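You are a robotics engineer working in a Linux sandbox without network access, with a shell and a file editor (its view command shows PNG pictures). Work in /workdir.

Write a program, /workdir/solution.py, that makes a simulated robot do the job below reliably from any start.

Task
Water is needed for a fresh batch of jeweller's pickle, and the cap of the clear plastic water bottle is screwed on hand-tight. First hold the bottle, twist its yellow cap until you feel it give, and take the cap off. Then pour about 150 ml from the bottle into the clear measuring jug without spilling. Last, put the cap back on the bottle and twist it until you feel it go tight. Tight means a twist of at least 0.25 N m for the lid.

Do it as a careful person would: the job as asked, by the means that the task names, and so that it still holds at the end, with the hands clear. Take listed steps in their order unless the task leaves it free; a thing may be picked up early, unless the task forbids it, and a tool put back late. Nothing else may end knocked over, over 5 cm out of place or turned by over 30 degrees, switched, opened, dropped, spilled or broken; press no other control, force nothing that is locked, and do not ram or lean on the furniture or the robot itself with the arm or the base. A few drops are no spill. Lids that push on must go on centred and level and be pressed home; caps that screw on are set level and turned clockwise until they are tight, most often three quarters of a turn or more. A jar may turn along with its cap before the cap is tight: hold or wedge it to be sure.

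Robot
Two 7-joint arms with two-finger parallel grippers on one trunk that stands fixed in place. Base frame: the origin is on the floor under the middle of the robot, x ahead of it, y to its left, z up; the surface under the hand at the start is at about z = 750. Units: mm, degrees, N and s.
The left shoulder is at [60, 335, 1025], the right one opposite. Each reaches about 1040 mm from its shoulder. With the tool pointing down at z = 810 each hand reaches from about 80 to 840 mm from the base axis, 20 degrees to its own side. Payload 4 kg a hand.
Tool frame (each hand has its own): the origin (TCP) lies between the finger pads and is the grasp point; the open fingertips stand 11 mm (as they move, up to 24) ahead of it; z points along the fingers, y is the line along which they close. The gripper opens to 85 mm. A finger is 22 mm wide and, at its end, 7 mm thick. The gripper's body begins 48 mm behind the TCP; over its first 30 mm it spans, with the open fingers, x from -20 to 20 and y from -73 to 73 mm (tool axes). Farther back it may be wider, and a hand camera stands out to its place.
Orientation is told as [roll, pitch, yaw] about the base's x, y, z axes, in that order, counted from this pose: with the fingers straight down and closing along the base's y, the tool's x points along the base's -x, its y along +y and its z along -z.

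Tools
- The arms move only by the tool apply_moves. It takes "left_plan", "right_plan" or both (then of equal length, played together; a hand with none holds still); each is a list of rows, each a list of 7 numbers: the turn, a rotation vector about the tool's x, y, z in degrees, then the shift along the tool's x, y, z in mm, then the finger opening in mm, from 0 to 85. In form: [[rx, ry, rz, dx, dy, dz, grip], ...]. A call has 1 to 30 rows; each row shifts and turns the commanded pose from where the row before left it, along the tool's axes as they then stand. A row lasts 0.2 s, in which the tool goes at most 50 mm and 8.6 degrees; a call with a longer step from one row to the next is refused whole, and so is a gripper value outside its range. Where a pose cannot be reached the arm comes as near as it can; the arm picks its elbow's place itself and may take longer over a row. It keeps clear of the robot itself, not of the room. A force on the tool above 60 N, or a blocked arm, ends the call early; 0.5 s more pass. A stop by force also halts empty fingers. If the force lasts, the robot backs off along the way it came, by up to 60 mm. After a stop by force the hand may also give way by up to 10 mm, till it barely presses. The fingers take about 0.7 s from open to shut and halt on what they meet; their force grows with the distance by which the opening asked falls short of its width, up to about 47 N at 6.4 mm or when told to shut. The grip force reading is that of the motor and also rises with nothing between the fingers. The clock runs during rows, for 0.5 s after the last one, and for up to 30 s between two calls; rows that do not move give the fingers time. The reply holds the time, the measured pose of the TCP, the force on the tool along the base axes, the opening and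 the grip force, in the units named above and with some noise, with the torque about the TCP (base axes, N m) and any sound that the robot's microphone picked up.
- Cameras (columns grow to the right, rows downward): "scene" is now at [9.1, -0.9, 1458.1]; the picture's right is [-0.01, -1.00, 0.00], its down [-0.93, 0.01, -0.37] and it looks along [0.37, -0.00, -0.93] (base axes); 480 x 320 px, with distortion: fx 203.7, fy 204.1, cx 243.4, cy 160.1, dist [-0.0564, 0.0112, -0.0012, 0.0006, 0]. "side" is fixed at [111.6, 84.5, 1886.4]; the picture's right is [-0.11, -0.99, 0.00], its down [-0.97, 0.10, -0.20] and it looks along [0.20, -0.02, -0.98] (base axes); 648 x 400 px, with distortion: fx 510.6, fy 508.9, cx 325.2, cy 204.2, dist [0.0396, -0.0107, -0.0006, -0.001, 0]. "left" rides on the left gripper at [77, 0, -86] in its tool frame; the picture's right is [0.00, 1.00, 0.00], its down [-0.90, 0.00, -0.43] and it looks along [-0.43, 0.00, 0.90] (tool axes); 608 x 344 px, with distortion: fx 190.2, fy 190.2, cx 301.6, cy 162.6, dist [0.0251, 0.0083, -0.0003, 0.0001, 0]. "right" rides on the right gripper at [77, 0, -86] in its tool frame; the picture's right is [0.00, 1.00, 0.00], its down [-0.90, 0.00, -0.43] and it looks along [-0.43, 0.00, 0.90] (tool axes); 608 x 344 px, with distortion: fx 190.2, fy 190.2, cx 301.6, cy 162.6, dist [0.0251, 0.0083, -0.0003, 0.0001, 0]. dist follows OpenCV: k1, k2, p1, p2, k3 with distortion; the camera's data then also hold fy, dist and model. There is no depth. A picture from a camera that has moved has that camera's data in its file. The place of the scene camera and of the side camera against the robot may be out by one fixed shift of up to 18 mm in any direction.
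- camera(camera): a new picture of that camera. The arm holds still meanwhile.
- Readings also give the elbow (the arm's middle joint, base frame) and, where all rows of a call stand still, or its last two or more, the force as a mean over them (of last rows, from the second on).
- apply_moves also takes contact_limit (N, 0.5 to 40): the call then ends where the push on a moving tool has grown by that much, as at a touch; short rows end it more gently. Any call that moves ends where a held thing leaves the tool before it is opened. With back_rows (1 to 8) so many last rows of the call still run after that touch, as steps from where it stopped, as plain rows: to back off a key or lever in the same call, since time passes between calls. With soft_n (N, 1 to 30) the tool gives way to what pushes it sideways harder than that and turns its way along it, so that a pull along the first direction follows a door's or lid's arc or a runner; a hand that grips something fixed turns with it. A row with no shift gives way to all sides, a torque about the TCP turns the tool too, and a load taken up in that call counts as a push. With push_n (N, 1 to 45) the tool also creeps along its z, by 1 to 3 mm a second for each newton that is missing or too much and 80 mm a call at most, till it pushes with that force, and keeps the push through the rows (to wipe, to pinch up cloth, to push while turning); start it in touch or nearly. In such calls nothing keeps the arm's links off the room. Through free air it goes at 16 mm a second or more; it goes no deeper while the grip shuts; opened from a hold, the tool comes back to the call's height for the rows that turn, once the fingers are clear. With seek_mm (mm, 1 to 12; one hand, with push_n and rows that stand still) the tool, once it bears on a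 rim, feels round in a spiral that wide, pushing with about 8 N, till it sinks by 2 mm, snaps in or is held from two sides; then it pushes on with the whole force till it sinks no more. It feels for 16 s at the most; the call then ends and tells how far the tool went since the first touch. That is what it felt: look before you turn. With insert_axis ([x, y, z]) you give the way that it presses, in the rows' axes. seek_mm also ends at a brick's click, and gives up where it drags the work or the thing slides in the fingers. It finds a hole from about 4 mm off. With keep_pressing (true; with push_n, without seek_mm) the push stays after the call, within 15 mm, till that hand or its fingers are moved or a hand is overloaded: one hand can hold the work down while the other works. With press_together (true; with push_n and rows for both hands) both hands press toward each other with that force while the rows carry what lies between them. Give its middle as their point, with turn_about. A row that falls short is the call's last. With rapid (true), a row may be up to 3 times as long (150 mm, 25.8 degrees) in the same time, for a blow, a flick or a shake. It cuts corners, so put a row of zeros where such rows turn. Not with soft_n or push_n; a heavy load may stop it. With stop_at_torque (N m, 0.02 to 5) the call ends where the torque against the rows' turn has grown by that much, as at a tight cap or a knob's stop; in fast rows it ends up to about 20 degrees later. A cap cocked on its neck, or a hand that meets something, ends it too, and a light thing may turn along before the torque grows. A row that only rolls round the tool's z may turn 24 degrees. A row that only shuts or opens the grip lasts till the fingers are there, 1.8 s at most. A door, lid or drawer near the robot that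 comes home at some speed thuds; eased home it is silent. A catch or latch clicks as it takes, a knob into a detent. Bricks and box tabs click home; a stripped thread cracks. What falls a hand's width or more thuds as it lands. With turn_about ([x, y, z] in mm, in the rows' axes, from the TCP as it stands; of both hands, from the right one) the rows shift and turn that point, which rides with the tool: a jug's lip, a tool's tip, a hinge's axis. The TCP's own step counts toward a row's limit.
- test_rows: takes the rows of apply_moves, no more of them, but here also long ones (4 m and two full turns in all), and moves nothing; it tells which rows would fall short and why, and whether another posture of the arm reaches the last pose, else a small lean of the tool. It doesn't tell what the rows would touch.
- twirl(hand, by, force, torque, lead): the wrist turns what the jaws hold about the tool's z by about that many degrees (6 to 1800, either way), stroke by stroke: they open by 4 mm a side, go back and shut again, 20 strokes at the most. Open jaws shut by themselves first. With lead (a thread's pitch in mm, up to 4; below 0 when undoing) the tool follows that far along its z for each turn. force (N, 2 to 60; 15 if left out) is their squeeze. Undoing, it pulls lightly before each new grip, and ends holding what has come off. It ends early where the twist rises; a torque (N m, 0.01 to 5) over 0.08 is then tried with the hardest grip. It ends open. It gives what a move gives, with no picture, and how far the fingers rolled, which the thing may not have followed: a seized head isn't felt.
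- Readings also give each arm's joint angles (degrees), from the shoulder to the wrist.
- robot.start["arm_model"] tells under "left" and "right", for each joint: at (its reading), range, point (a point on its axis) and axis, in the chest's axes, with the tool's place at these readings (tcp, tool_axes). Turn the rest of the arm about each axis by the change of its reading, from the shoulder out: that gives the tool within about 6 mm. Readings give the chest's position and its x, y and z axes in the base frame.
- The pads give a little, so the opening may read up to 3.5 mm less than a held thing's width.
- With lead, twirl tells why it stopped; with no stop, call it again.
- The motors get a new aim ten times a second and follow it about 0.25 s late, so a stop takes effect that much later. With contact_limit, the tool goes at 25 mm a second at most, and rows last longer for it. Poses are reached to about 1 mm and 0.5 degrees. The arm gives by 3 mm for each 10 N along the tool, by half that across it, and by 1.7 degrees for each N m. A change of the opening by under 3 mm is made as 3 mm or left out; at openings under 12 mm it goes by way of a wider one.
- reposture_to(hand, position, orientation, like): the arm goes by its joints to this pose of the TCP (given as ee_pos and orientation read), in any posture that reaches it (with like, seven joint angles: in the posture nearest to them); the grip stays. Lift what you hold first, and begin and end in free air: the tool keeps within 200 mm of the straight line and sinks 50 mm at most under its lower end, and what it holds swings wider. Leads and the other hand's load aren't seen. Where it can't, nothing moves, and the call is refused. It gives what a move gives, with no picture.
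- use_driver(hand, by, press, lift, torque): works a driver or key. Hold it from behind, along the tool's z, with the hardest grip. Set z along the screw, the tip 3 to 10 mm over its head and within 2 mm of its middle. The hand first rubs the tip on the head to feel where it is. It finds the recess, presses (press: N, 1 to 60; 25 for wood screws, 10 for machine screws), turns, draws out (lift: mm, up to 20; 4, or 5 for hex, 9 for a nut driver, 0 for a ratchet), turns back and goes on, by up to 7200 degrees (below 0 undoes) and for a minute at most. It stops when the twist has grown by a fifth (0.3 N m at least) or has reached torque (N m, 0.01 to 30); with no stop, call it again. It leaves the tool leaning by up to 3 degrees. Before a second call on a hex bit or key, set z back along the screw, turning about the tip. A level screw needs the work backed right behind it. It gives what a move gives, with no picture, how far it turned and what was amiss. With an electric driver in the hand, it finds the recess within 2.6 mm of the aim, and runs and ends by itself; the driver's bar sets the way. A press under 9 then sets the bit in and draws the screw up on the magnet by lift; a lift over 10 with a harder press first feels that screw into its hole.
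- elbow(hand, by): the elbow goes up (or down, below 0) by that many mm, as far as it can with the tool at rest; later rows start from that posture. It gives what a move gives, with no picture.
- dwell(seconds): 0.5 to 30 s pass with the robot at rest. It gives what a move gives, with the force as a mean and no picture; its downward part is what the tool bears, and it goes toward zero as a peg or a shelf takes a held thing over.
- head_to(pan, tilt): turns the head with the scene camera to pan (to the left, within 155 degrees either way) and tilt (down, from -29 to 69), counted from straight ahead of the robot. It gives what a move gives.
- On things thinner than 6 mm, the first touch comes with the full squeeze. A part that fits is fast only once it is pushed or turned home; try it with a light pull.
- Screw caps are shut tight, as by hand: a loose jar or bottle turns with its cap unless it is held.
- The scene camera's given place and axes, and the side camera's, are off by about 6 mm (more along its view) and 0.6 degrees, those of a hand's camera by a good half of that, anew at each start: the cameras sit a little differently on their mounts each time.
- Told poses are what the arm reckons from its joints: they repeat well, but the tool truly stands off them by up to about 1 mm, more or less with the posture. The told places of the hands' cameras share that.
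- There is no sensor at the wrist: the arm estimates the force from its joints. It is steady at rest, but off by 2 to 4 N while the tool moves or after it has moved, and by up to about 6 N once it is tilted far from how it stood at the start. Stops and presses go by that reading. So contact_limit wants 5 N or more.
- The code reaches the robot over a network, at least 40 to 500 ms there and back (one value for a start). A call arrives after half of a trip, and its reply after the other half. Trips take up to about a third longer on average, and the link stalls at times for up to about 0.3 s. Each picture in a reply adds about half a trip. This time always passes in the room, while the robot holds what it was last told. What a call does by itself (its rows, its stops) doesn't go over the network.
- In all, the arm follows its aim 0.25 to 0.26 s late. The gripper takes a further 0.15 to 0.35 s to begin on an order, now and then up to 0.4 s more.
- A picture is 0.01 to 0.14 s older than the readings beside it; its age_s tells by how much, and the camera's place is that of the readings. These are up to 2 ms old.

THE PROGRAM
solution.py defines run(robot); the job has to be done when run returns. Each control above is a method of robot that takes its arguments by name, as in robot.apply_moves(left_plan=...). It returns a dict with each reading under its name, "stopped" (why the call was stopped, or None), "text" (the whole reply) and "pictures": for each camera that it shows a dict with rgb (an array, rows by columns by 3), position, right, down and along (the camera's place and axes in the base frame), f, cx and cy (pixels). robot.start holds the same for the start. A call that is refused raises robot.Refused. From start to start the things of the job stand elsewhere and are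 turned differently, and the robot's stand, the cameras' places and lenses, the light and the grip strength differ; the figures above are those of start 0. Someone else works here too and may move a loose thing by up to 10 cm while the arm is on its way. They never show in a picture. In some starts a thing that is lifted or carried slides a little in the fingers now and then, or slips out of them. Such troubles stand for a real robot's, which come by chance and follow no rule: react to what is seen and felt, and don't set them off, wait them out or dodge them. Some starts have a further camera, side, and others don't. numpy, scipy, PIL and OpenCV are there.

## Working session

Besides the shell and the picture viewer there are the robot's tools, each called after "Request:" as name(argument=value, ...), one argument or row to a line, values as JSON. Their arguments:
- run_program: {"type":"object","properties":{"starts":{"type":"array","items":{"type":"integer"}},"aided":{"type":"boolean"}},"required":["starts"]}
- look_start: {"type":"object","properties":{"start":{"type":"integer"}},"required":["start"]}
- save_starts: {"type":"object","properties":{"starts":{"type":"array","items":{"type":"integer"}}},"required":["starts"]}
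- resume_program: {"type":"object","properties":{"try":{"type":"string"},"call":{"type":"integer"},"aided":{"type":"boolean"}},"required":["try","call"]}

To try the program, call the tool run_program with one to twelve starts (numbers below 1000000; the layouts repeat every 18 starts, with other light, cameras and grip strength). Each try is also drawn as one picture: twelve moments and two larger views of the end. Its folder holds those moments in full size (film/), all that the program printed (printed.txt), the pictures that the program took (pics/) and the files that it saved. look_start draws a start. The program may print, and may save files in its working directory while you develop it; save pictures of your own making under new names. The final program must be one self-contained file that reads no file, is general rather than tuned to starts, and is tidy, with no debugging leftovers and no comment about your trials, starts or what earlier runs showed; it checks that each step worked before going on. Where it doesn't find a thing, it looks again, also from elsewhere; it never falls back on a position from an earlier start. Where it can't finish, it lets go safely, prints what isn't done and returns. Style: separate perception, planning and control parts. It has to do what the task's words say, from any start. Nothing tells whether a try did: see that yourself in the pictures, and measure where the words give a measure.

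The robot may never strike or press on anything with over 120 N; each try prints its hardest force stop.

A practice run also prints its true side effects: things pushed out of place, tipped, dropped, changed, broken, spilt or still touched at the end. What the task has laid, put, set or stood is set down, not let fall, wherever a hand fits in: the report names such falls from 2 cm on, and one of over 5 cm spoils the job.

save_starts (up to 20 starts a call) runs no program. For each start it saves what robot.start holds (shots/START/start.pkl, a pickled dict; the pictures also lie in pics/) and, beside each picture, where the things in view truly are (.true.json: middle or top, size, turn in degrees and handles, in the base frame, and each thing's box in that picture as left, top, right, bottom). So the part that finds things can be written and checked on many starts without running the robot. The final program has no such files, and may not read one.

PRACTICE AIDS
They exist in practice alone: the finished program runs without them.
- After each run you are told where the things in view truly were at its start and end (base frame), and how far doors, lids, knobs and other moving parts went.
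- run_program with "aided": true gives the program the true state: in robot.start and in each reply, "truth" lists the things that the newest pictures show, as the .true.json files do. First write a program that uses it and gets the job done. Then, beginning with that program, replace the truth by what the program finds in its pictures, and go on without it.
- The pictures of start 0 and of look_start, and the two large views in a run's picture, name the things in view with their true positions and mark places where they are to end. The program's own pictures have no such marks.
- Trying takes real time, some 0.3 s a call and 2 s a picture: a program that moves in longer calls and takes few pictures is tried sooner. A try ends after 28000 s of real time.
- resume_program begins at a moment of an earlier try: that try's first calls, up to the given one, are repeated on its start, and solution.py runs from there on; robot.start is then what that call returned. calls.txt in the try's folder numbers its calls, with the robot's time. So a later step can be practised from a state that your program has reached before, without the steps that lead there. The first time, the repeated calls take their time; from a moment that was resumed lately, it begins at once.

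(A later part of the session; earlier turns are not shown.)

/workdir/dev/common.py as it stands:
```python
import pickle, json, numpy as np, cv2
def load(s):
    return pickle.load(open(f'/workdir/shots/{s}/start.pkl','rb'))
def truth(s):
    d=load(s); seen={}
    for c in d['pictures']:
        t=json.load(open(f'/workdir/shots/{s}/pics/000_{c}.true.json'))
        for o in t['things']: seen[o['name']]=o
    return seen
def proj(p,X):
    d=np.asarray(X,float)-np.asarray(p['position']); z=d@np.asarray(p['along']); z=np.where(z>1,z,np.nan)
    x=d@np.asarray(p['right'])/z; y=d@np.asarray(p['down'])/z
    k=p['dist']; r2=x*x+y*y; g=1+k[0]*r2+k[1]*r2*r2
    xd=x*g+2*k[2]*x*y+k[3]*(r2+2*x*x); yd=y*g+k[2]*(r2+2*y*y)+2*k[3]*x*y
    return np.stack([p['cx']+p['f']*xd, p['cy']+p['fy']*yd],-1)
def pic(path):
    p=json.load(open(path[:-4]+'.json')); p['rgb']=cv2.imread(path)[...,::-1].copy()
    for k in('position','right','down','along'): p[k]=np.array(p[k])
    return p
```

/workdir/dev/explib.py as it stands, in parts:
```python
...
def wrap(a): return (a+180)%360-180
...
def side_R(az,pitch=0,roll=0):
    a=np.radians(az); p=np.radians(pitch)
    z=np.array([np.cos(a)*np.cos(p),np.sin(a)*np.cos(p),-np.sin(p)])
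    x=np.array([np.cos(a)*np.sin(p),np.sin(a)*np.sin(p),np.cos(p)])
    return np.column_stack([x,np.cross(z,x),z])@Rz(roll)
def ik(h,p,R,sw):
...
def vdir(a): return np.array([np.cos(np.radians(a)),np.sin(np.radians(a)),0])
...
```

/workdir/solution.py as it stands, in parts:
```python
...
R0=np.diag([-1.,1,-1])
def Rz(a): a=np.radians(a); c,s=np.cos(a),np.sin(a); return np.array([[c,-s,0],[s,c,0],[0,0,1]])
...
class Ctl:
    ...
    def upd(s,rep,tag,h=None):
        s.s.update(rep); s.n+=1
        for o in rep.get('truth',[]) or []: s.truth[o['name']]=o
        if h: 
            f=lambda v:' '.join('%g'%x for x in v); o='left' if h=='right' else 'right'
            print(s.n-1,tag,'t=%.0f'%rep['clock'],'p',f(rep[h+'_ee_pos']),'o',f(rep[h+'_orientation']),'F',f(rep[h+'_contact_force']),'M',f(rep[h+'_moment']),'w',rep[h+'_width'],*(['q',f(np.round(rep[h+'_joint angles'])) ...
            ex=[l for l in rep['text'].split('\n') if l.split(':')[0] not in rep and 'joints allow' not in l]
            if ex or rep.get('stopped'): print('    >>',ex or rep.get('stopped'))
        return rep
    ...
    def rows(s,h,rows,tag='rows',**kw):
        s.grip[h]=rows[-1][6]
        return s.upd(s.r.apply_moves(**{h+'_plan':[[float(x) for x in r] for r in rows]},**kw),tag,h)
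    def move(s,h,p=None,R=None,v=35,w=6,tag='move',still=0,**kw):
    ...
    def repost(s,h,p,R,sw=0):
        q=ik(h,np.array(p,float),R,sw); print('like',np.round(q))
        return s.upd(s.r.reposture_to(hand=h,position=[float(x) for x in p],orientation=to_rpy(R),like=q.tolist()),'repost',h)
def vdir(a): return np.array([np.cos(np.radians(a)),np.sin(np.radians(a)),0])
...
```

```bash
cd /workdir; cat dev/jugfit.py; cat dev/jugdet.py; cat dev/wood.py; cat dev/prof.py; cat dev/mont.py
```

```text
from common import *
from scipy.ndimage import map_coordinates
def tensor(p,sig,blur):
    g=np.log(cv2.GaussianBlur(p['rgb'].astype(np.float32),(0,0),sig).mean(2)+6)
    gx=cv2.Sobel(g,cv2.CV_32F,1,0,ksize=3)/8; gy=cv2.Sobel(g,cv2.CV_32F,0,1,ksize=3)/8
    m=gx*gx+gy*gy; w=1/(m+4*np.median(m))
    T=np.dstack([(gx*gx-gy*gy)*w,2*gx*gy*w])
    return cv2.GaussianBlur(T,(0,0),blur) if blur else T
A=np.linspace(0,2*np.pi,72,endpoint=False); C=np.stack([np.cos(A),np.sin(A),0*A],1)
def ring(p,T,c,r):
    uv=proj(p,np.asarray(c)[...,None,:]+r*C); t=np.roll(uv,-1,-2)-np.roll(uv,1,-2); t/=np.linalg.norm(t,axis=-1,keepdims=True)
    uv=np.nan_to_num(uv,nan=-9); t=np.nan_to_num(t)
    a=map_coordinates(T[...,0],[uv[...,1],uv[...,0]],order=1); b=map_coordinates(T[...,1],[uv[...,1],uv[...,0]],order=1)
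    return (-(a*(t[...,0]**2-t[...,1]**2)+b*2*t[...,0]*t[...,1])).mean(-1)
if __name__=='__main__':
    D=[]
    for s in range(36):
        d=load(s); j=truth(s)['measuring jug']; p=d['pictures']['right']; D.append((p,tensor(p,0.8,0.5),np.array(j['centre']),np.radians(j['yaw'])))
    for name,zs,rs in (('rim',[885,890,895,900],np.arange(52,66,2)),('base',[746,750,754,758,762],np.arange(38,56,2))):
        res=[]
        for off in np.arange(-24,9,4):
            for z in zs:
                for r in rs:
                    res.append((np.mean([ring(p,T,[c[0]+off*np.cos(y),c[1]+off*np.sin(y),z],r) for p,T,c,y in D]),off,z,r))
        res.sort(reverse=True); print(name,np.round(res[:6],3).tolist())
    print([len(load(s)['pictures']) for s in range(18,36)])
    print([(truth(s)['water bottle']['centre'][:2],truth(s)['measuring jug']['centre'][:2]) for s in range(18,22)])
from jugfit import *
import time
def curve_score(p,T,P,Q):
    uv=proj(p,P); t=proj(p,Q)-uv; t/=np.linalg.norm(t,axis=-1,keepdims=True)+1e-9
    uv=np.nan_to_num(uv,nan=-9).astype(np.float32); t=np.nan_to_num(t)
    s=cv2.remap(T,uv[...,0],uv[...,1],cv2.INTER_LINEAR)
    return (-(s[...,0]*(t[...,0]**2-t[...,1]**2)+s[...,1]*2*t[...,0]*t[...,1])).mean(-1)
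A=np.linspace(0,2*np.pi,40,endpoint=False); C=np.stack([np.cos(A),np.sin(A),0*A],1); Tn=np.stack([-np.sin(A),np.cos(A),0*A],1)
def parts(p,T,G):
    G3=np.c_[G,np.full(len(G),750.)][:,None]
    out=[]
    for z,r in((142,58.5),(4,48.5)):
        P=G3+[0,0,z]+r*C; out.append(curve_score(p,T,P,P+Tn))
    # silhouette lines
    v=p['position']-G3[:,0]; d=np.hypot(v[:,0],v[:,1]); rc=48.5+10/138*(v[:,2]-4)
    ok=d>rc*1.1; half=np.arccos(np.clip(rc/d,-1,1)); a0=np.arctan2(v[:,1],v[:,0]); s=0
    zz=np.linspace(10,135,10); rr=49+10/138*(zz-4)
    for sg in(-1,1):
        a=a0+sg*half; u=np.stack([np.cos(a),np.sin(a),0*a],1)[:,None]
        P=G3+u*rr[:,None]+np.array([0,0,1])*zz[:,None]
        s=s+curve_score(p,T,P,P+u*10/138+[0,0,1])/2
    out.append(np.where(ok,s,0))
    return np.array(out)
if __name__=='__main__':
    xs,ys=np.arange(150,650,6.),np.arange(-600,400,6.); G=np.stack(np.meshgrid(xs,ys,indexing='ij'),-1).reshape(-1,2)
    for s in range(36):
        d=load(s); j=truth(s)['measuring jug']; y=np.radians(j['yaw']); J=np.array(j['centre'][:2])-16*np.array([np.cos(y),np.sin(y)])
        near=np.linalg.norm(G-J,axis=1)<20; far=np.linalg.norm(G-J,axis=1)>40; tot=0; o=''; t0=time.time()
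        for c in('scene','left','right'):
            p=d['pictures'][c]; P=parts(p,tensor(p,0.8,1.0),G); S=P[0]+P[1]+0.5*P[2]; tot=tot+S
            i=np.argmax(np.where(near,S,-9))
            o+=' %s %.2f/%.2f (%.2f %.2f %.2f)'%(c[0],S[near].max(),S[far].max(),*P[:,i])
        print(s,'err %.0f'%np.linalg.norm(G[tot.argmax()]-J),'%.2f/%.2f'%(tot[near].max(),tot[far].max()),o)
    print(time.time()-t0)
from common import *
def bare(p,seed_xy):
    g=np.log(cv2.GaussianBlur(p['rgb'].astype(np.float32),(0,0),1.2)+6)
    F=np.dstack([g.mean(2),g[...,0]-g[...,1],g[...,1]-g[...,2]])
    uv=proj(p,np.c_[seed_xy,np.full(len(seed_xy),750.)]); H,W=g.shape[:2]
    uv=uv[np.isfinite(uv).all(1)].astype(int); uv=uv[(uv[:,0]>=0)&(uv[:,0]<W)&(uv[:,1]>=0)&(uv[:,1]<H)]
    if len(uv)<30: return np.zeros((H,W),bool)
    S=F[uv[:,1],uv[:,0]]; S=S[(S[:,1]>0.02)]
    if len(S)<30: return np.zeros((H,W),bool)
    m=np.median(S,0); D=F-m
    col=(D[...,0]>-0.9)&(D[...,0]<0.7)&(D[...,1]>-0.14)&(D[...,1]<0.22)&(abs(D[...,2]-0.6*D[...,1])<0.08)
    gr=sum((cv2.Sobel(F[...,i],cv2.CV_32F,a,b)/8*w)**2 for i,w in((0,1),(1,3),(2,3)) for a,b in((0,1),(1,0)))**.5
    ok=(col&(gr<0.05)).astype(np.uint8)
    ok=cv2.morphologyEx(ok,cv2.MORPH_OPEN,np.ones((3,3),np.uint8))
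    n,lab,st,_=cv2.connectedComponentsWithStats(ok,connectivity=4)
    big=np.bincount(lab[uv[:,1],uv[:,0]],minlength=n)>0.12*len(uv); big[0]=False
    keep=big[lab].astype(np.uint8)
    n,lab,st,_=cv2.connectedComponentsWithStats(1-keep,connectivity=8)
    keep[(st[:,4]<60)[lab]]=1
    return keep>0
if __name__=='__main__':
    import sys
    xs,ys=np.arange(100,750,5.),np.arange(-700,650,5.); G=np.stack(np.meshgrid(xs,ys,indexing='ij'),-1).reshape(-1,2)
    tiles=[]
    for s in map(int,sys.argv[1:]):
        d=load(s); t=truth(s); b=np.array(t['water bottle']['centre'][:2]); j=np.array(t['measuring jug']['centre'][:2])
        seed=G[(np.linalg.norm(G-b,axis=1)<170)|(np.linalg.norm(G-j,axis=1)<170)]
        out=np.zeros((len(G),3),np.uint8)
        for c in('scene','left','right'):
            p=d['pictures'][c]; m=bare(p,seed).astype(np.uint8)
            for k,z in enumerate((750,810,880)):
                uv=np.nan_to_num(proj(p,np.c_[G,np.full(len(G),z)]),nan=-9).astype(np.float32).reshape(len(xs),len(ys),2)
                out[:,k]|=cv2.remap(m,uv[...,0],uv[...,1],cv2.INTER_NEAREST).ravel()
        im=(out*255).reshape(len(xs),len(ys),3).copy()
        for k,col in(('water bottle',(0,200,0)),('butane can',(255,0,255)),('ring cone',(255,0,255))):
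            if k in t: c=t[k]['centre']; cv2.circle(im,(int((c[1]+700)/5),int((c[0]-100)/5)),6,col,1)
        im=cv2.resize(im[::-1,::-1],None,fx=1.9,fy=1.9,interpolation=cv2.INTER_NEAREST); cv2.putText(im,str(s),(3,15),0,.6,(0,255,0),2); tiles.append(im)
    cv2.imwrite('m0.png',np.vstack([np.hstack(tiles[i:i+3]) for i in range(0,len(tiles),3)]))
from common import *
def rect(p,b,sc=4):
    r=np.arange(-40,40,1/sc); z=np.arange(222,-6,-1/sc)+750; Rr,Z=np.meshgrid(r,z)
    v=p['position'][:2]-b; d=np.linalg.norm(v); a0=np.arctan2(v[1],v[0]); a=a0+np.arccos(Rr/d)
    X=np.dstack([b[0]+Rr*np.cos(a),b[1]+Rr*np.sin(a),Z]); uv=np.nan_to_num(proj(p,X),nan=-9).astype(np.float32)
    im=cv2.remap(p['rgb'],uv[...,0],uv[...,1],cv2.INTER_CUBIC); im=np.clip(im*(230/np.percentile(im,98)),0,255).astype(np.uint8)
    for k in range(0,221,10):
        y=int((222-k)*sc); cv2.line(im,(0,y),(14,y),(255,0,0),1); cv2.putText(im,str(k),(0,y-2),0,.35,(255,255,0),1)
        for q in(-30,-20,-10,0,10,20,30): cv2.circle(im,(int((q+40)*sc),y),1,(255,0,0),-1)
    return im
if __name__=='__main__':
    P='/workdir/runs/002_start3/pics/'
    ims=[rect(pic(P+n),np.array([274,76.])) for n in('004_left.png','006_left.png','008_left.png')]
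    ims.append(rect(pic('/workdir/runs/006_start3/pics/076_left.png'),np.array([274,75.5])))
    cv2.imwrite('m0.png',np.hstack(ims)[...,::-1])
import sys, cv2, numpy as np
# usage: mont.py out cols scale files...
out,cols,sc=sys.argv[1],int(sys.argv[2]),float(sys.argv[3]); ims=[]
for f in sys.argv[4:]:
    im=cv2.imread(f); im=cv2.resize(im,None,fx=sc,fy=sc,interpolation=cv2.INTER_CUBIC if sc>1 else cv2.INTER_AREA)
    m=np.percentile(im,99); im=np.clip((im/max(m,60))**0.8*240,0,255).astype(np.uint8)
    cv2.putText(im,'/'.join(f.split('/')[-3::2]),(4,14),0,0.45,(0,255,255),1); ims.append(im)
H=max(i.shape[0] for i in ims); W=max(i.shape[1] for i in ims)
ims=[np.pad(i,((0,H-i.shape[0]),(0,W-i.shape[1]),(0,0))) for i in ims]
while len(ims)%cols: ims.append(np.zeros_like(ims[0]))
cv2.imwrite(out,np.vstack([np.hstack(ims[i:i+cols]) for i in range(0,len(ims),cols)]))
```

View /workdir/start0/pics/000_scene.png

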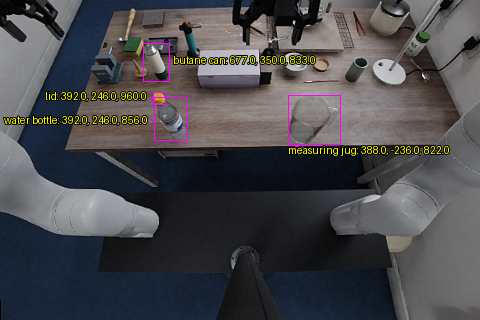

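```bash
cd /workdir; for e in 1 2 3 4; do echo "--- e$e"; cat dev/e$e.py; done; ls runs/*/pics | head -80; cd dev; python3 - <<'E'
from common import *
for s in range(18):
    t=truth(s); d=load(s)
    print(s, 'B',t['water bottle']['centre'][:2],'J',t['measuring jug']['centre'][:2],t['measuring jug']['yaw'],'can',t.get('butane can',{}).get('centre',[0,0])[:2],'L',np.round(d['left_ee_pos']),'R',np.round(d['right_ee_pos']))
print(list(t))
E
```

```text
--- e1
def run(robot):
    c=Ctl(robot)
    b=np.array(c.truth['water bottle']['centre']); 
    R=side_R(-100,15); g=np.array([b[0],b[1],845.]); back=np.array([R[0,2],R[1,2],0]); back/=np.linalg.norm(back)
    rep=c.repost('left',g-110*back+[0,0,220],R); print(rep['text'])
    rep=c.move('left',g-110*back,R); print(rep['text'])
    rep=c.r.camera(camera='left'); print(rep.keys()); print(rep['text'])
    c.move('left',g-55*back,R,v=15); c.cam('left')
    c.move('left',g,R,v=15); c.cam('left')
    c.dwell('left')
    c.jaw('left',0); c.cam('left')
    c.dwell('left')
    c.move('left',g+[0,0,20],R,v=5,still=3)
    c.dwell('left'); c.dwell('left',3)
    c.move('left',g+[0,0,10],R,v=5,still=3)
    c.dwell('left');
    c.move('left',g,R,v=5,still=3)
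    c.dwell('left')
    Rd=R0
    c.move('right',[b[0],b[1],1060],Rd); c.cam('right')
    c.move('right',[b[0],b[1],1000],Rd); c.cam('right'); c.cam('scene')
    c.move('right',[b[0],b[1],968],Rd,v=10); c.cam('right'); c.cam('left')
--- e2
def run(robot):
    c=Ctl(robot); c.grip['left']=0
    h='right'
    def lid():
        c.cam('right'); o=c.truth['lid']; b=c.truth['water bottle']; print('   lid',o['centre'],o['yaw'],o['tilt'],'bottle',b['centre'],b['yaw'])
    c.move(h,[274.5,75.3,1000],R0@Rz(0),v=10)
    c.rows(h,[[0,0,20,0,0,0,45]]*14)
    c.move(h,[274.5,75.3,976],R0@Rz(280),v=10)
    rep=c.jaw(h,0); lid()
    rep=c.rows(h,[[0,0,-2,0,0,0,0]]*20,stop_at_torque=0.15); print(rep['text'][-500:])
    for i in range(4):
        rep=c.rows(h,[[0,0,-2,0,0,0,0]]*2+[[0]*7]*2)
    lid()
    for i in range(10):
        rep=c.rows(h,[[0,0,-15,0,0,-15/360*3,0]]*2+[[0]*7]*2)
        if i%3==2: lid()
    rep=c.rows(h,[[0,0,0,0,0,-1,0]]*3+[[0]*7]*2); lid()
--- e3
def run(robot):
    c=Ctl(robot); c.grip['left']=0
    h='right'
    def lid():
        c.cam('right'); o=c.truth['lid']; b=c.truth['water bottle']; print('   lid',o['centre'],o['yaw'],o['tilt'],'bottle',b['centre'],b['yaw'])
    p,R=c.pose(h)
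    c.move(h,p+[0,0,40],v=5); lid(); c.cam('left'); 
    c.move(h,p+[0,0,4],v=10); 
    c.move(h,p+[0,0,-6],v=1,contact_limit=6); lid()
    c.rows(h,[[0]*7]*4,push_n=5); lid()
    for i in range(9):
        c.rows(h,[[0,0,15,0,0,15/360*3,0]]*2+[[0]*7]*2)
        if i%3==2: lid()
    for i in range(14):
        c.rows(h,[[0,0,4,0,0,4/360*3,0]]*1+[[0]*7]*2)
        if i%2==1: lid()
--- e4
def run(robot):
    c=Ctl(robot); c.grip['left']=0; c.showq=True
    J=np.array([306.,-196,750])
    c.move('right',[274,76,1100])
    c.move('right',[300,-380,1050],R0)
    # look at the jug from its right, camera on the far side
    R=Rx(30)@R0@Rz(0)
    c.move('right',[330,-340,860],R); c.cam('right')
    p0,Rg=c.pose('left'); az0=np.degrees(np.arctan2(Rg[1,2],Rg[0,2]))
    c.cam('left')
    az=-100; psi=-40
    def pose(th,lip):
        Q=Rot.from_rotvec(np.cross([0,0,1],vdir(psi))*th,degrees=True).as_matrix()
        L=np.array([0,0,963-p0[2]])+12*vdir(psi)
        return lip-Q@L, Q@Rz(az-az0)@Rg
    lip=J+[0,0,145+45]-15*vdir(psi)
    c.move('left',p0+[0,0,170],v=25)
    c.move('left',*pose(0,lip+[0,0,200]-40*vdir(psi)),v=25)
    path(c,'left',[pose(t,lip+(np.array([0,0,200])-40*vdir(psi))*(1-t/66)) for t in np.arange(3,67,3)])
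    c.cam('right'); c.cam('left'); c.cam('scene'); c.showq=False
    for th in [69,72,74,76,78,80,82,84]:
        path(c,'left',[pose(th,lip)],tag='th%d'%th); c.cam('right'); c.dwell('left',3); c.cam('right'); c.cam('left')
    path(c,'left',[pose(t,lip+(np.array([0,0,200])-40*vdir(psi))*max(0,1-t/66)) for t in np.arange(81,-1,-3)])
    c.cam('right'); c.cam('left'); c.cam('scene')
runs/002_start3/pics:
000_left.json
000_left.png
000_right.json
000_right.png
000_scene.json
000_scene.png
000_side.json
000_side.png
004_left.json
004_left.png
006_left.json
006_left.png
008_left.json
008_left.png
012_left.json
012_left.png
025_right.json
025_right.png
028_right.json
028_right.png
029_scene.json
029_scene.png
031_right.json
031_right.png
032_left.json
032_left.png

runs/003_start3/pics:
033_left.json
033_left.png
038_right.json
038_right.png
046_right.json
046_right.png
051_right.json
051_right.png
056_right.json
056_right.png
060_right.json
060_right.png
065_right.json
065_right.png
067_right.json
067_right.png

runs/004_start3/pics:
034_left.json
034_left.png
040_right.json
040_right.png
047_right.json
047_right.png
052_right.json
052_right.png
057_right.json
057_right.png
062_right.json
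062_right.png
065_right.json
065_right.png

runs/005_start3/pics:
066_right.json
066_right.png
069_right.json
069_right.png
070_left.json
070_left.png
073_right.json
073_right.png
076_right.json
076_right.png
080_right.json
080_right.png
085_right.json
085_right.png
090_right.json
090_right.png
093_right.json
0 B [392.0, 246.0] J [388.0, -236.0] -81.0 can [677.0, 350.0] L [ 430.  457. 1142.] R [ 372.  -56. 1160.]
1 B [216.0, 108.0] J [335.0, -232.0] -131.0 can [422.0, 350.0] L [ 392.  240. 1148.] R [ 431. -159. 1106.]
2 B [286.0, -17.0] J [307.0, -328.0] 169.0 can [480.0, 322.0] L [ 458.   50. 1171.] R [ 299. -229. 1232.]
3 B [274.0, 76.0] J [306.0, -196.0] -98.0 can [530.0, 353.0] L [ 341.  159. 1182.] R [ 353. -129. 1178.]
4 B [215.0, 186.0] J [248.0, -26.0] 99.0 can [413.0, 450.0] L [ 391.  490. 1150.] R [ 376.   15. 1106.]
5 B [294.0, 76.0] J [246.0, -288.0] 176.0 can [480.0, 220.0] L [ 364.   95. 1139.] R [ 340. -161. 1198.]
6 B [263.0, 261.0] J [342.0, -135.0] 71.0 can [405.0, 400.0] L [ 266.  375. 1232.] R [ 374.   42. 1132.]
7 B [292.0, 209.0] J [263.0, -270.0] -116.0 can [480.0, 354.0] L [ 390.  378. 1128.] R [ 372.  -54. 1187.]
8 B [265.0, 263.0] J [366.0, -328.0] -94.0 can [480.0, 407.0] L [ 349.  298. 1162.] R [ 376.   -2. 1231.]
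9 B [384.0, 240.0] J [263.0, -344.0] 20.0 can [405.0, 400.0] L [ 380.  259. 1173.] R [ 375.  -16. 1151.]
10 B [281.0, 185.0] J [288.0, -413.0] -18.0 can [545.0, 350.0] L [ 412.  204. 1106.] R [ 363.  -98. 1177.]
11 B [433.0, 112.0] J [353.0, -286.0] 151.0 can [0, 0] L [ 347.  145. 1196.] R [ 427. -170. 1134.]
12 B [266.0, 90.0] J [345.0, -266.0] 79.0 can [563.0, 400.0] L [ 438.  140. 1106.] R [ 428. -169. 1106.]
13 B [398.0, 84.0] J [385.0, -107.0] -52.0 can [620.0, 350.0] L [ 417.  195. 1133.] R [ 437. -143. 1106.]
14 B [421.0, 310.0] J [362.0, -18.0] 41.0 can [530.0, 388.0] L [ 298.  455. 1193.] R [ 375.   28. 1233.]
15 B [212.0, 148.0] J [271.0, -121.0] -70.0 can [430.0, 400.0] L [ 315.  336. 1205.] R [ 376.    7. 1106.]
16 B [396.0, 290.0] J [505.0, -262.0] -179.0 can [0, 0] L [ 291.  239. 1234.] R [ 455.  -66. 1106.]
17 B [392.0, 223.0] J [376.0, -319.0] -95.0 can [404.0, 400.0] L [ 389.  245. 1141.] R [ 365.  -92. 1168.]
['water bottle', 'measuring jug', 'lid', 'butane can', 'torch igniter button', 'lilac case lid', 'torch gas knob', 'lilac case', 'steel heat shield', 'butane blowtorch', 'third hand swivel']
```

```bash
cd /workdir; ls runs/006_start3/pics/*.png | tr '\n' ' '; python3 dev/mont.py dev/m0.png 3 0.9 runs/002_start3/pics/004_left.png runs/002_start3/pics/006_left.png runs/002_start3/pics/012_left.png runs/002_start3/pics/025_right.png runs/002_start3/pics/028_right.png runs/004_start3/pics/034_left.png runs/005_start3/pics/066_right.png runs/006_start3/pics/076_left.png runs/002_start3/pics/029_scene.png
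```

```text
runs/006_start3/pics/070_left.png runs/006_start3/pics/075_right.png runs/006_start3/pics/076_left.png runs/006_start3/pics/082_right.png runs/006_start3/pics/083_left.png runs/006_start3/pics/084_scene.png runs/006_start3/pics/086_right.png runs/006_start3/pics/088_right.png runs/006_start3/pics/090_left.png runs/006_start3/pics/092_right.png runs/006_start3/pics/094_right.png runs/006_start3/pics/096_left.png runs/006_start3/pics/098_right.png runs/006_start3/pics/100_right.png runs/006_start3/pics/101_left.png runs/006_start3/pics/104_right.png runs/006_start3/pics/106_right.png runs/006_start3/pics/107_left.png runs/006_start3/pics/110_right.png runs/006_start3/pics/112_right.png runs/006_start3/pics/113_left.png runs/006_start3/pics/115_right.png runs/006_start3/pics/118_right.png runs/006_start3/pics/119_left.png runs/006_start3/pics/121_right.png runs/006_start3/pics/123_right.png runs/006_start3/pics/124_left.png runs/006_start3/pics/127_right.png runs/006_start3/pics/129_right.png runs/006_start3/pics/130_left.png runs/006_start3/pics/133_right.png runs/006_start3/pics/134_left.png runs/006_start3/pics/135_scene.png 
```

View /workdir/dev/m0.png

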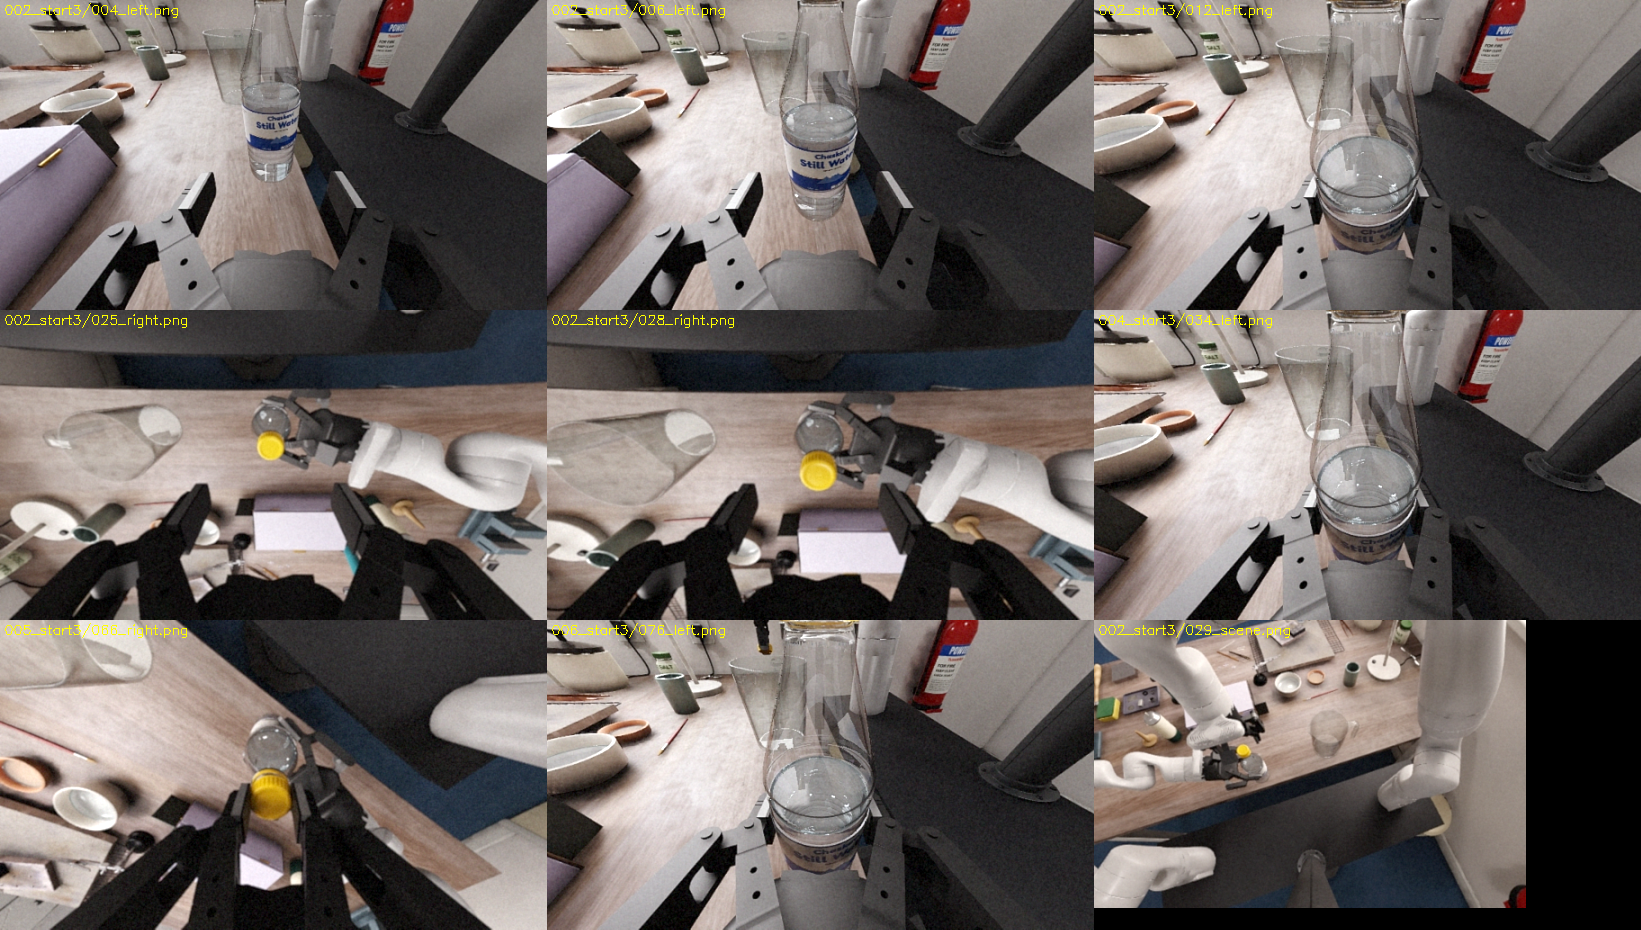

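```bash
cd /workdir/dev; cat > pourkin.py <<'E'
from common import *
from explib import *
def flip(q): q=q.copy(); q[4]=wrap(q[4]+180); q[5]=-q[5]; q[6]=wrap(q[6]+180); return q
def pose(J,az,dl,th):
    d=vdir(az+dl); Q=Rot.from_rotvec(np.cross([0,0,1],d)*th,degrees=True).as_matrix()
    L=np.array([0,0,105.])+11*d
    low=min((Q@(np.array([0,0,-108.])+32*d))[2],-60)
    p=np.array([J[0],J[1],0])-20*d-Q@L; p[2]=905-low
    return p,Q@side_R(az,15)
for s in range(18):
    j=truth(s)['measuring jug']; y=np.radians(j['yaw']); J=np.array(j['centre'][:2])-16*np.array([np.cos(y),np.sin(y)])
    o=''
    for az in(-135,-120,-105,-90,-75):
        o+=' |%d '%az
        for dl in(-75,-60,-45,-30,-15,0):
            qs=[ik('left',*pose(J,az,dl,t),0) for t in range(0,101,10)]
            if any(q is None for q in qs): o+='R'; continue
            q=np.array([flip(q) for q in qs])
            o+='4' if q[:,3].max()>138 else 'r' if q[:,3].min()<30 else '6' if abs(q[:,5]).max()>110 else 's' if abs(q[:,5]).min()<20 else '5' if abs(q[:,4]).max()>150 else '7' if abs(q[:,6]).max()>150 else '.'
    print('%2d'%s,np.round(J),o)
J=[306,-196]
for az,dl in((-90,-60),(-105,-45),(-120,-30),(-120,0)):
    print(az,dl)
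    for t in(0,30,60,90): print(np.round(flip(ik('left',*pose(J,az,dl,t),0))))
E
python3 pourkin.py; head -40 ../runs/006_start3/printed.txt | cut -c1-200; cat ../runs/002_start3/pics/004_left.json
```

```text
 0 [ 385. -220.]  |-135 ..s555 |-120 ..s555 |-105 ..s555 |-90 ..s555 |-75 .ssss5
 1 [ 345. -220.]  |-135 ..s555 |-120 ..s555 |-105 ..s555 |-90 ..s555 |-75 ..ssss
 2 [ 323. -331.]  |-135 ..s55R |-120 ..s55R |-105 .ss55R |-90 .ss55R |-75 .sssrR
 3 [ 308. -180.]  |-135 ..s555 |-120 ..s555 |-105 ..s555 |-90 ..s555 |-75 4.4444
 4 [251. -42.]  |-135 ...s55 |-120 .44s55 |-105 444555 |-90 444444 |-75 444444
 5 [ 262. -289.]  |-135 ..s555 |-120 ..s555 |-105 ..s555 |-90 .sss56 |-75 ..sss6
 6 [ 337. -150.]  |-135 ..ss55 |-120 ..s555 |-105 ..s555 |-90 ..s555 |-75 4.4444
 7 [ 270. -256.]  |-135 ..s555 |-120 ..s555 |-105 ..s555 |-90 ..ss55 |-75 ..ssss
 8 [ 367. -312.]  |-135 rrs55R |-120 ..s55R |-105 .ss55R |-90 .ss55R |-75 .sssrR
 9 [ 248. -349.]  |-135 ..s55R |-120 ..s55R |-105 .ss55R |-90 .ssssR |-75 .7ssrR
10 [ 273. -408.]  |-135 rrs5rR |-120 .ss5RR |-105 .ss5RR |-90 .sssRR |-75 .ssrRR
11 [ 367. -294.]  |-135 ..s55r |-120 ..s55R |-105 .ss55R |-90 .ss55R |-75 .ssssR
12 [ 342. -282.]  |-135 ..s55r |-120 ..s55r |-105 ..s55r |-90 .ss55r |-75 .ssssr
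13 [375. -94.]  |-135 ...s55 |-120 ..s555 |-105 ..s555 |-90 ..s555 |-75 4.s444
14 [350. -28.]  |-135 ...s55 |-120 ...s55 |-105 .4ss55 |-90 44s555 |-75 444444
15 [ 266. -106.]  |-135 ...s55 |-120 ..s555 |-105 44s555 |-90 444444 |-75 444444
16 [ 521. -262.]  |-135 RRRRRR |-120 RrrrrR |-105 .ss5rR |-90 .ss5rR |-75 .ss5RR
17 [ 377. -303.]  |-135 rrr55R |-120 ..s55R |-105 .ss55R |-90 .ss55R |-75 .sssrR
-90 -60
[ 38.  32.   0. 125.  60. -62. -21.]
[ 39.  22.  -0. 122.  63. -39.  -7.]
[ 48.  21.   0. 125.  28. -25.  45.]
[ 61.  27.  -0. 128. -26. -38. 111.]
-105 -45
[ 33.  37.   0. 112.  83. -68. -32.]
[ 35.  25.  -0. 108. 100. -46. -35.]
[ 45.  21.  -0. 111. 112. -19. -33.]
[ 61.  23.  -0. 116. -77. -16. 166.]
-120 -30
[ 31.  43.   0.  96.  99. -78. -42.]
[ 33.  31.   0.  92. 121. -61. -51.]
[ 44.  25.   0.  95. 149. -39. -65.]
[  61.   25.    0.  101. -146.  -29. -121.]
-120 0
[ 31.  42.   0.  99.  99. -78. -40.]
[ 34.  29.   0.  91. 130. -67. -70.]
[  46.   29.   -0.   82.  164.  -66. -100.]
[  61.   38.   -0.   70. -167.  -81. -124.]
1 move t=76 p 273.6 76.2 1100.1 o -0.1 0.1 36.3 F 1.7 0.2 -0.2 M 0.24 0.26 -0.01 w 31.2 q 24 45 -90 70 47 104 116
2 move t=80 p 302.6 -379.1 1051.5 o 0 0 0.3 F 0.5 0 0.2 M 0.24 -0.05 0.02 w 31.2 q -71 52 -127 111 40 103 121
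3 move t=82 p 323 -352.2 909.6 o 20.8 0.1 0.4 F 1.3 0.4 -0.4 M 0.1 0.28 0.39 w 31.2 q -74 75 -114 125 52 82 123
    >> stopped in row 6 (right hand): the arm was blocked (upper arm on something outside); the commanded pose is now the measured one
6 move t=85 p 274 76.3 1015.4 o -0.1 74.9 80 F 0.5 -1.5 -2.5 M -0.05 0.08 -0.32 w 58.8 q -56 55 -74 137 -47 33 134
7 move t=88 p 253.6 -152.8 1021.5 o 0 74.9 80 F -1.3 0 -3.5 M -0.23 -0.01 0.06 w 58.8 q -9 85 -100 130 -53 -29 130
8 path t=93 p 209.3 -113.6 902.7 o 54.9 15.8 126.2 F 0.3 -0.5 -1.6 M -0.05 -0.16 0.01 w 58.8 q -4 88 -95 111 -125 -44 147
12 th69 t=94 p 206.5 -113.3 908.9 o 56.5 13 126.6 F 0.6 -0.1 -1.9 M -0.11 -0.09 -0.14 w 58.8 | 1.4 0.8 0.8 M 0.06 0.33 0.33
14 dwell t=98 p 206.9 -112.6 909.3 o 56.5 13 126.6 F 0.8 -0.2 -2.4 M -0.16 -0.08 -0.17 w 58.8 | 1.4 0.8 0.9 M 0.07 0.33 0.33
17 th72 t=100 p 205.5 -112.3 914.4 o 56.4 10 126.6 F 0.8 -0.2 -2.6 M -0.23 -0.07 -0.18 w 58.8 | 1.4 0.7 0.9 M 0.09 0.33 0.32
19 dwell t=103 p 205.7 -112.2 914.3 o 56.4 10 126.6 F 0.8 -0.1 -2.4 M -0.22 -0.07 -0.18 w 58.8 | 1.3 0.7 0.9 M 0.07 0.33 0.33
22 th74 t=105 p 205.4 -111.2 920 o 57.4 8.1 126.9 F 1.5 -0.4 -2.1 M -0.19 0.01 -0.36 w 58.8 | 1.3 0.6 0.9 M 0.1 0.32 0.33
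24 dwell t=109 p 205.5 -111.3 919.9 o 57.4 8.1 126.9 F 1.4 -0.4 -2 M -0.19 0 -0.36 w 58.8 | 1.3 0.6 0.9 M 0.09 0.32 0.32
27 th76 t=110 p 204.5 -111.4 923 o 57.6 6 126.4 F 0.7 -1.1 -2.2 M -0.1 0.02 -0.31 w 58.8 | 1.3 0.6 0.9 M 0.11 0.32 0.33
29 dwell t=114 p 204.5 -111.3 922.9 o 57.7 6 126.4 F 0.8 -1.1 -2.2 M -0.1 0.02 -0.32 w 58.8 | 1.3 0.6 0.9 M 0.1 0.31 0.33
32 th78 t=115 p 205 -110.2 927.7 o 58.1 4 127 F 1 0.4 -1.9 M -0.27 0.03 -0.24 w 58.8 | 1.2 0.6 0.9 M 0.09 0.31 0.32
34 dwell t=119 p 204.7 -110.3 927.5 o 58.1 4 127 F 1.1 0.2 -1.8 M -0.25 0.03 -0.27 w 58.8 | 1.2 0.7 0.9 M 0.1 0.32 0.33
37 th80 t=121 p 203.7 -110.6 930.8 o 58.5 2.6 127 F 0.8 0.2 -1.2 M -0.1 -0.07 -0.2 w 58.8 | 1.3 0.6 0.9 M 0.09 0.32 0.34
39 dwell t=125 p 203.6 -110.6 930.9 o 58.5 2.6 127 F 0.7 0.3 -1.2 M -0.11 -0.08 -0.19 w 58.8 | 1.2 0.6 1 M 0.09 0.31 0.32
42 th82 t=126 p 203.1 -110.2 935.3 o 59.1 0 126.6 F 1.2 -0.4 -1.5 M -0.09 -0.01 -0.16 w 58.8 | 1.2 0.5 1 M 0.12 0.3 0.33
44 dwell t=130 p 203.5 -110.1 935.2 o 59.2 0 126.7 F 1.2 -0.1 -1.3 M -0.1 -0.03 -0.14 w 58.8 | 1.2 0.6 1 M 0.1 0.3 0.33
47 th84 t=131 p 203.6 -110.5 939.9 o 59.6 -1.5 126.7 F 0.7 0.8 -1.1 M -0.19 -0.11 -0.1 w 58.8 | 1.2 0.5 0.9 M 0.12 0.3 0.32
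49 dwell t=135 p 203.8 -110.4 940.3 o 59.6 -1.5 126.7 F 0.9 1.1 -0.8 M -0.22 -0.1 -0.09 w 58.8 | 1.2 0.5 1 M 0.12 0.29 0.31
52 path t=142 p 255.2 -152.5 1021.4 o 0.7 74.5 80.8 F 0.8 -0.7 -2 M -0.13 0.11 -0.43 w 58.8 | 1.3 0.4 0.3 M 0.22 0.38 0.37
{"position": [302.1, 245.1, 939.6], "right": [-0.9849, 0.1729, -0.0045], "down": [0.1155, 0.6379, -0.7614], "along": [-0.1289, -0.7504, -0.6484], "f": 190.2, "cx": 301.6, "cy": 162.6, "fy": 190.2, "dist": [0.0251, 0.0083, -0.0003, 0.0001, 0], "model": "radial", "age_s": 0.042}
```

```bash
mkdir -p /workdir/src; cd /workdir/src; cat > main.py <<'E'
"""Uncap the water bottle, pour 150 ml into the measuring jug, and cap the bottle again.

The left hand holds the bottle from the side and reads its water level with the hand camera;
the right hand works the cap from above. Units: mm, degrees, ml, N and N m, in the base frame.
"""
from functools import cached_property
from typing import NamedTuple

import cv2
import numpy as np
from scipy import ndimage, optimize
from scipy.spatial.transform import Rotation

# ======================================================================================
# The things and the robot
# ======================================================================================

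TABLE = 750.0
DOSE = 150.0
DOSE_TOLERANCE = 8.0
TIGHT_TORQUE = 0.45


class Band(NamedTuple):
    """An upright yellow cylinder on the bottle; heights count from the bottle's foot."""
    radius: float
    bottom: float
    top: float


CAP = Band(15.7, 196.0, 216.0)  # with the tamper ring under it
RING = Band(15.0, 196.0, 202.0)  # stays on the neck
CAP_WIDTH = 31.3
CAP_LEAD = 3.2
CAP_GRIP_HEIGHT = TABLE + 226.0

BOTTLE_RADIUS = 32.0
BOTTLE_WIDTH = 59.0
MOUTH_HEIGHT = 212.0
MOUTH_RADIUS = 11.5
INSIDE_HEIGHTS = (1.0, 10.0, 120.0, 130.0, 140.0, 150.0, 160.0, 170.0, 180.0, 188.0, MOUTH_HEIGHT)
INSIDE_RADII = (26.0, 31.2, 31.2, 30.0, 27.5, 23.5, 19.5, 15.5, 12.5, MOUTH_RADIUS, MOUTH_RADIUS)
BODY_GRIP_HEIGHT = 106.0
BODY_GRIP_PITCH = 15.0

JUG_RIM = (58.5, 142.0)  # radius and height
JUG_FOOT = (48.5, 4.0)

SHOULDER = {"left": np.array([60.0, 332.0, 1025.0]), "right": np.array([60.0, -332.0, 1025.0])}
UPPER_ARM, FOREARM, HAND_LENGTH = 420.8, 314.3, 309.5
# Distance behind the TCP, half width and half thickness of the open hand and the wrist.
HAND_OUTLINE = ((-11, 55, 11), (20, 65, 15), (50, 75, 20), (80, 75, 25), (110, 60, 40),
                (150, 48, 48), (190, 48, 48), (230, 48, 48), (270, 52, 52), (310, 55, 55),
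                (350, 45, 45))
OPEN = 85.0
UP = np.array([0.0, 0.0, 1.0])
FINGERS_DOWN = np.diag([-1.0, 1.0, -1.0])


class Trouble(Exception):
    """A step did not work and could not be put right."""


# ======================================================================================
# Geometry
# ======================================================================================

class Pose(NamedTuple):
    position: np.ndarray
    rotation: np.ndarray

    def shifted(self, shift):
        return Pose(self.position + shift, self.rotation)

    def at_height(self, height):
        return Pose(point(self.position, height), self.rotation)

    def rolled(self, angle):
        return Pose(self.position, self.rotation @ turn(UP, angle))

    def to_base(self, points):
        return self.position + np.asarray(points, float) @ self.rotation.T

    def to_tool(self, points):
        return (np.asarray(points, float) - self.position) @ self.rotation


def point(place, height):
    return np.array([place[0], place[1], height], float)


def heading(azimuth):
    angle = np.radians(azimuth)
    return np.stack([np.cos(angle), np.sin(angle), np.zeros_like(angle)], -1)


def turn(axis, angle):
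    return Rotation.from_rotvec(np.asarray(axis, float) * angle, degrees=True).as_matrix()


def turn_between(first, second):
    return Rotation.from_matrix(first.T @ second).as_rotvec(degrees=True)


def distance(first, second):
    return np.linalg.norm(np.subtract(first, second), axis=-1)


def wrap(angle):
    return (angle + 180.0) % 360.0 - 180.0


def grid(xs, ys):
    return np.stack(np.meshgrid(xs, ys, indexing="ij"), -1).astype(float)


def lifted(places, height):
    return np.concatenate([places, np.full(places.shape[:-1] + (1,), float(height))], -1)


# ======================================================================================
# Perception
# ======================================================================================

class Blob(NamedTuple):
    """The convex outline of a yellow patch in a picture."""
    middle: np.ndarray
    area: float
    colour: float


def outline_of(pixels):
    moments = cv2.moments(cv2.convexHull(np.asarray(pixels, np.float32)))
    area = max(moments["m00"], 1e-6)
    return np.array([moments["m10"], moments["m01"]]) / area, area


class View:
    """A picture with its camera model and the images that are derived from it."""

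    def __init__(self, picture):
        self.rgb = np.asarray(picture["rgb"], np.float32)
        self.origin = np.array(picture["position"], float)
        self.axes = np.array([picture["right"], picture["down"], picture["along"]], float)
        self.focal = np.array([picture["f"], picture.get("fy", picture["f"])], float)
        self.centre = np.array([picture["cx"], picture["cy"]], float)
        self.lens = np.array(picture.get("dist", np.zeros(5)), float)

    def _distort(self, flat):
        k1, k2, p1, p2, k3 = self.lens
        x, y = flat[..., 0], flat[..., 1]
        r2 = x * x + y * y
        gain = 1 + r2 * (k1 + r2 * (k2 + r2 * k3))
        return np.stack([x * gain + 2 * p1 * x * y + p2 * (r2 + 2 * x * x),
                         y * gain + p1 * (r2 + 2 * y * y) + 2 * p2 * x * y], -1)

    def project(self, points):
        """Pixels of points; what lies far outside the field of view lands outside the picture."""
        local = (np.asarray(points, float) - self.origin) @ self.axes.T
        flat = local[..., :2] / np.maximum(local[..., 2:], 1e-3)
        outside = (flat ** 2).sum(-1, keepdims=True) > 5.0
        return np.where(outside, -999.0, self.centre + self.focal * self._distort(flat))

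    def ray(self, pixel):
        seen = (np.asarray(pixel, float) - self.centre) / self.focal
        flat = seen
        for _ in range(12):
            flat = flat + seen - self._distort(flat)
        direction = np.append(flat, 1.0) @ self.axes
        return direction / np.linalg.norm(direction)

    @staticmethod
    def sample(image, pixels):
        """Values of an image at pixels, and zero outside it."""
        where = [pixels[..., 1], pixels[..., 0]]
        return ndimage.map_coordinates(image, where, order=1, output=np.float32)

    def _log(self, blur):
        return np.log(cv2.GaussianBlur(self.rgb, (0, 0), blur) + 6.0)

    @cached_property
    def yellow_blobs(self):
        red, green, blue = np.moveaxis(cv2.GaussianBlur(self.rgb, (0, 0), 0.7), -1, 0)
        yellow = (np.minimum(red, green) - blue) / (np.maximum(red, green) + 12.0)
        mask = ((yellow > 0.38) & (green < 1.12 * red)).astype(np.uint8)
        labels, _ = ndimage.label(cv2.morphologyEx(mask, cv2.MORPH_CLOSE, np.ones((3, 3))))
        corners = np.array([[-0.4, -0.4], [-0.4, 0.4], [0.4, -0.4], [0.4, 0.4]])
        blobs = []
        for label, box in enumerate(ndimage.find_objects(labels), 1):
            rows, columns = np.nonzero(labels[box] == label)
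            if len(rows) >= 12:
                rows, columns = rows + box[0].start, columns + box[1].start
                pixels = (np.column_stack([columns, rows])[:, None] + corners).reshape(-1, 2)
                blobs.append(Blob(*outline_of(pixels), np.percentile(yellow[rows, columns], 80)))
        return blobs

    @cached_property
    def edge_field(self):
        """Edge directions as doubled angles; faint and strong edges count almost alike."""
        grey = self._log(0.8).mean(-1)
        gx, gy = cv2.Sobel(grey, cv2.CV_32F, 1, 0), cv2.Sobel(grey, cv2.CV_32F, 0, 1)
        energy = gx * gx + gy * gy
        weight = 1.0 / (energy + 4.0 * np.median(energy) + 1e-9)
        return [cv2.GaussianBlur(part * weight, (0, 0), 1.0)
                for part in (gx * gx - gy * gy, 2 * gx * gy)]

    def edge_support(self, points, tangents):
        """How well the picture's edges run along a curve, point by point, from -1 to 1."""
        pixels = self.project(points)
        along = self.project(points + tangents) - pixels
        tx, ty = np.moveaxis(along / (np.linalg.norm(along, axis=-1, keepdims=True) + 1e-9), -1, 0)
        cosine, sine = (self.sample(part, pixels) for part in self.edge_field)
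        return -(cosine * (tx * tx - ty * ty) + sine * 2 * tx * ty)

    @cached_property
    def water_tint(self):
        red, green, blue = np.moveaxis(self._log(1.0), -1, 0)
        return (green + blue) / 2 - red

    def bare_table(self, seeds):
        """Mask of the smooth, wood-coloured surface that most of the seed places lie on."""
        log = self._log(1.2)
        features = np.dstack([log.mean(-1), log[..., 0] - log[..., 1], log[..., 1] - log[..., 2]])
        pixels = self.project(lifted(seeds, TABLE)).astype(int)
        columns, rows = pixels[((pixels >= 0) & (pixels < log.shape[1::-1])).all(-1)].T
        warm = features[rows, columns][features[rows, columns, 1] > 0.02]
        if len(warm) < 30:
            return np.zeros(log.shape[:2], np.float32)
        light, redness, yellowness = np.moveaxis(features - np.median(warm, 0), -1, 0)
        wooden = ((light > -0.9) & (light < 0.7) & (redness > -0.14) & (redness < 0.22)
                  & (abs(yellowness - 0.6 * redness) < 0.08))
        slopes = [cv2.Sobel(features * np.float32([1, 3, 3]), cv2.CV_32F, *order) / 8
                  for order in ((0, 1), (1, 0))]
        smooth = np.sqrt(np.square(slopes).sum((0, -1))) < 0.05
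        labels, count = ndimage.label(ndimage.binary_opening(wooden & smooth, np.ones((3, 3))))
        seeded = np.bincount(labels[rows, columns], minlength=count + 1) > 0.12 * len(rows)
        seeded[0] = False
        rest, _ = ndimage.label(~seeded[labels], np.ones((3, 3)))
        specks = np.bincount(rest.ravel()) < 60
        return (seeded[labels] | specks[rest]).astype(np.float32)


CIRCLE = heading(np.arange(0.0, 360.0, 9.0))


def band_outline(view, band, foot, axis=UP):
    """Middle and area of the outline that a band of the bottle has in a view."""
    across = CIRCLE - np.outer(CIRCLE @ axis, axis)
    rims = [foot + band.radius * across + height * axis for height in (band.bottom, band.top)]
    return outline_of(view.project(np.concatenate(rims)))


def place_from_above(view, blob, band):
    """Where a standing bottle is if the blob is its band, and the blob's relative size."""
    def on_band(pixel):
        ray = view.ray(pixel)
        drop = TABLE + (band.bottom + band.top) / 2 - view.origin[2]
        return (view.origin + ray * drop / min(ray[2], -0.05))[:2]

    seen = place = on_band(blob.middle)
    for _ in range(3):
        middle, area = band_outline(view, band, point(place, TABLE))
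        place = place + seen - on_band(middle)
    return place, np.sqrt(blob.area / area)


def within_work_area(place):
    return 120.0 < place[0] < 700.0 and abs(place[1]) < 600.0


def cap_sightings(view, band=CAP):
    """Places where the view may show the cap, each with its likeness from 0 to 1."""
    sightings = []
    for blob in view.yellow_blobs:
        place, size = place_from_above(view, blob, band)
        if within_work_area(place) and 0.5 < size < 1.5:
            colour = np.clip((blob.colour - 0.35) / 0.25, 0.1, 1.0)
            sightings.append((place, colour * np.exp(-(np.log(size) / 0.35) ** 2)))
    return sightings


def cap_candidates(views):
    """Places of the cap, those first on which the views agree best."""
    sightings = [cap_sightings(view) for view in views]

    def support(place):
        return sum(max((likeness * np.exp(-(distance(place, other) / 40.0) ** 2)
                        for other, likeness in seen), default=0.0) for seen in sightings)

    candidates = []
    for place in sorted((place for seen in sightings for place, _ in seen), key=support)[::-1]:
        if support(place) > 0.25 and all(distance(place, other) > 40.0 for other in candidates):
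            candidates.append(place)
    return candidates


def cap_near(view, guess, reach=170.0, band=CAP):
    """The place of the cap in a near view from above, or None."""
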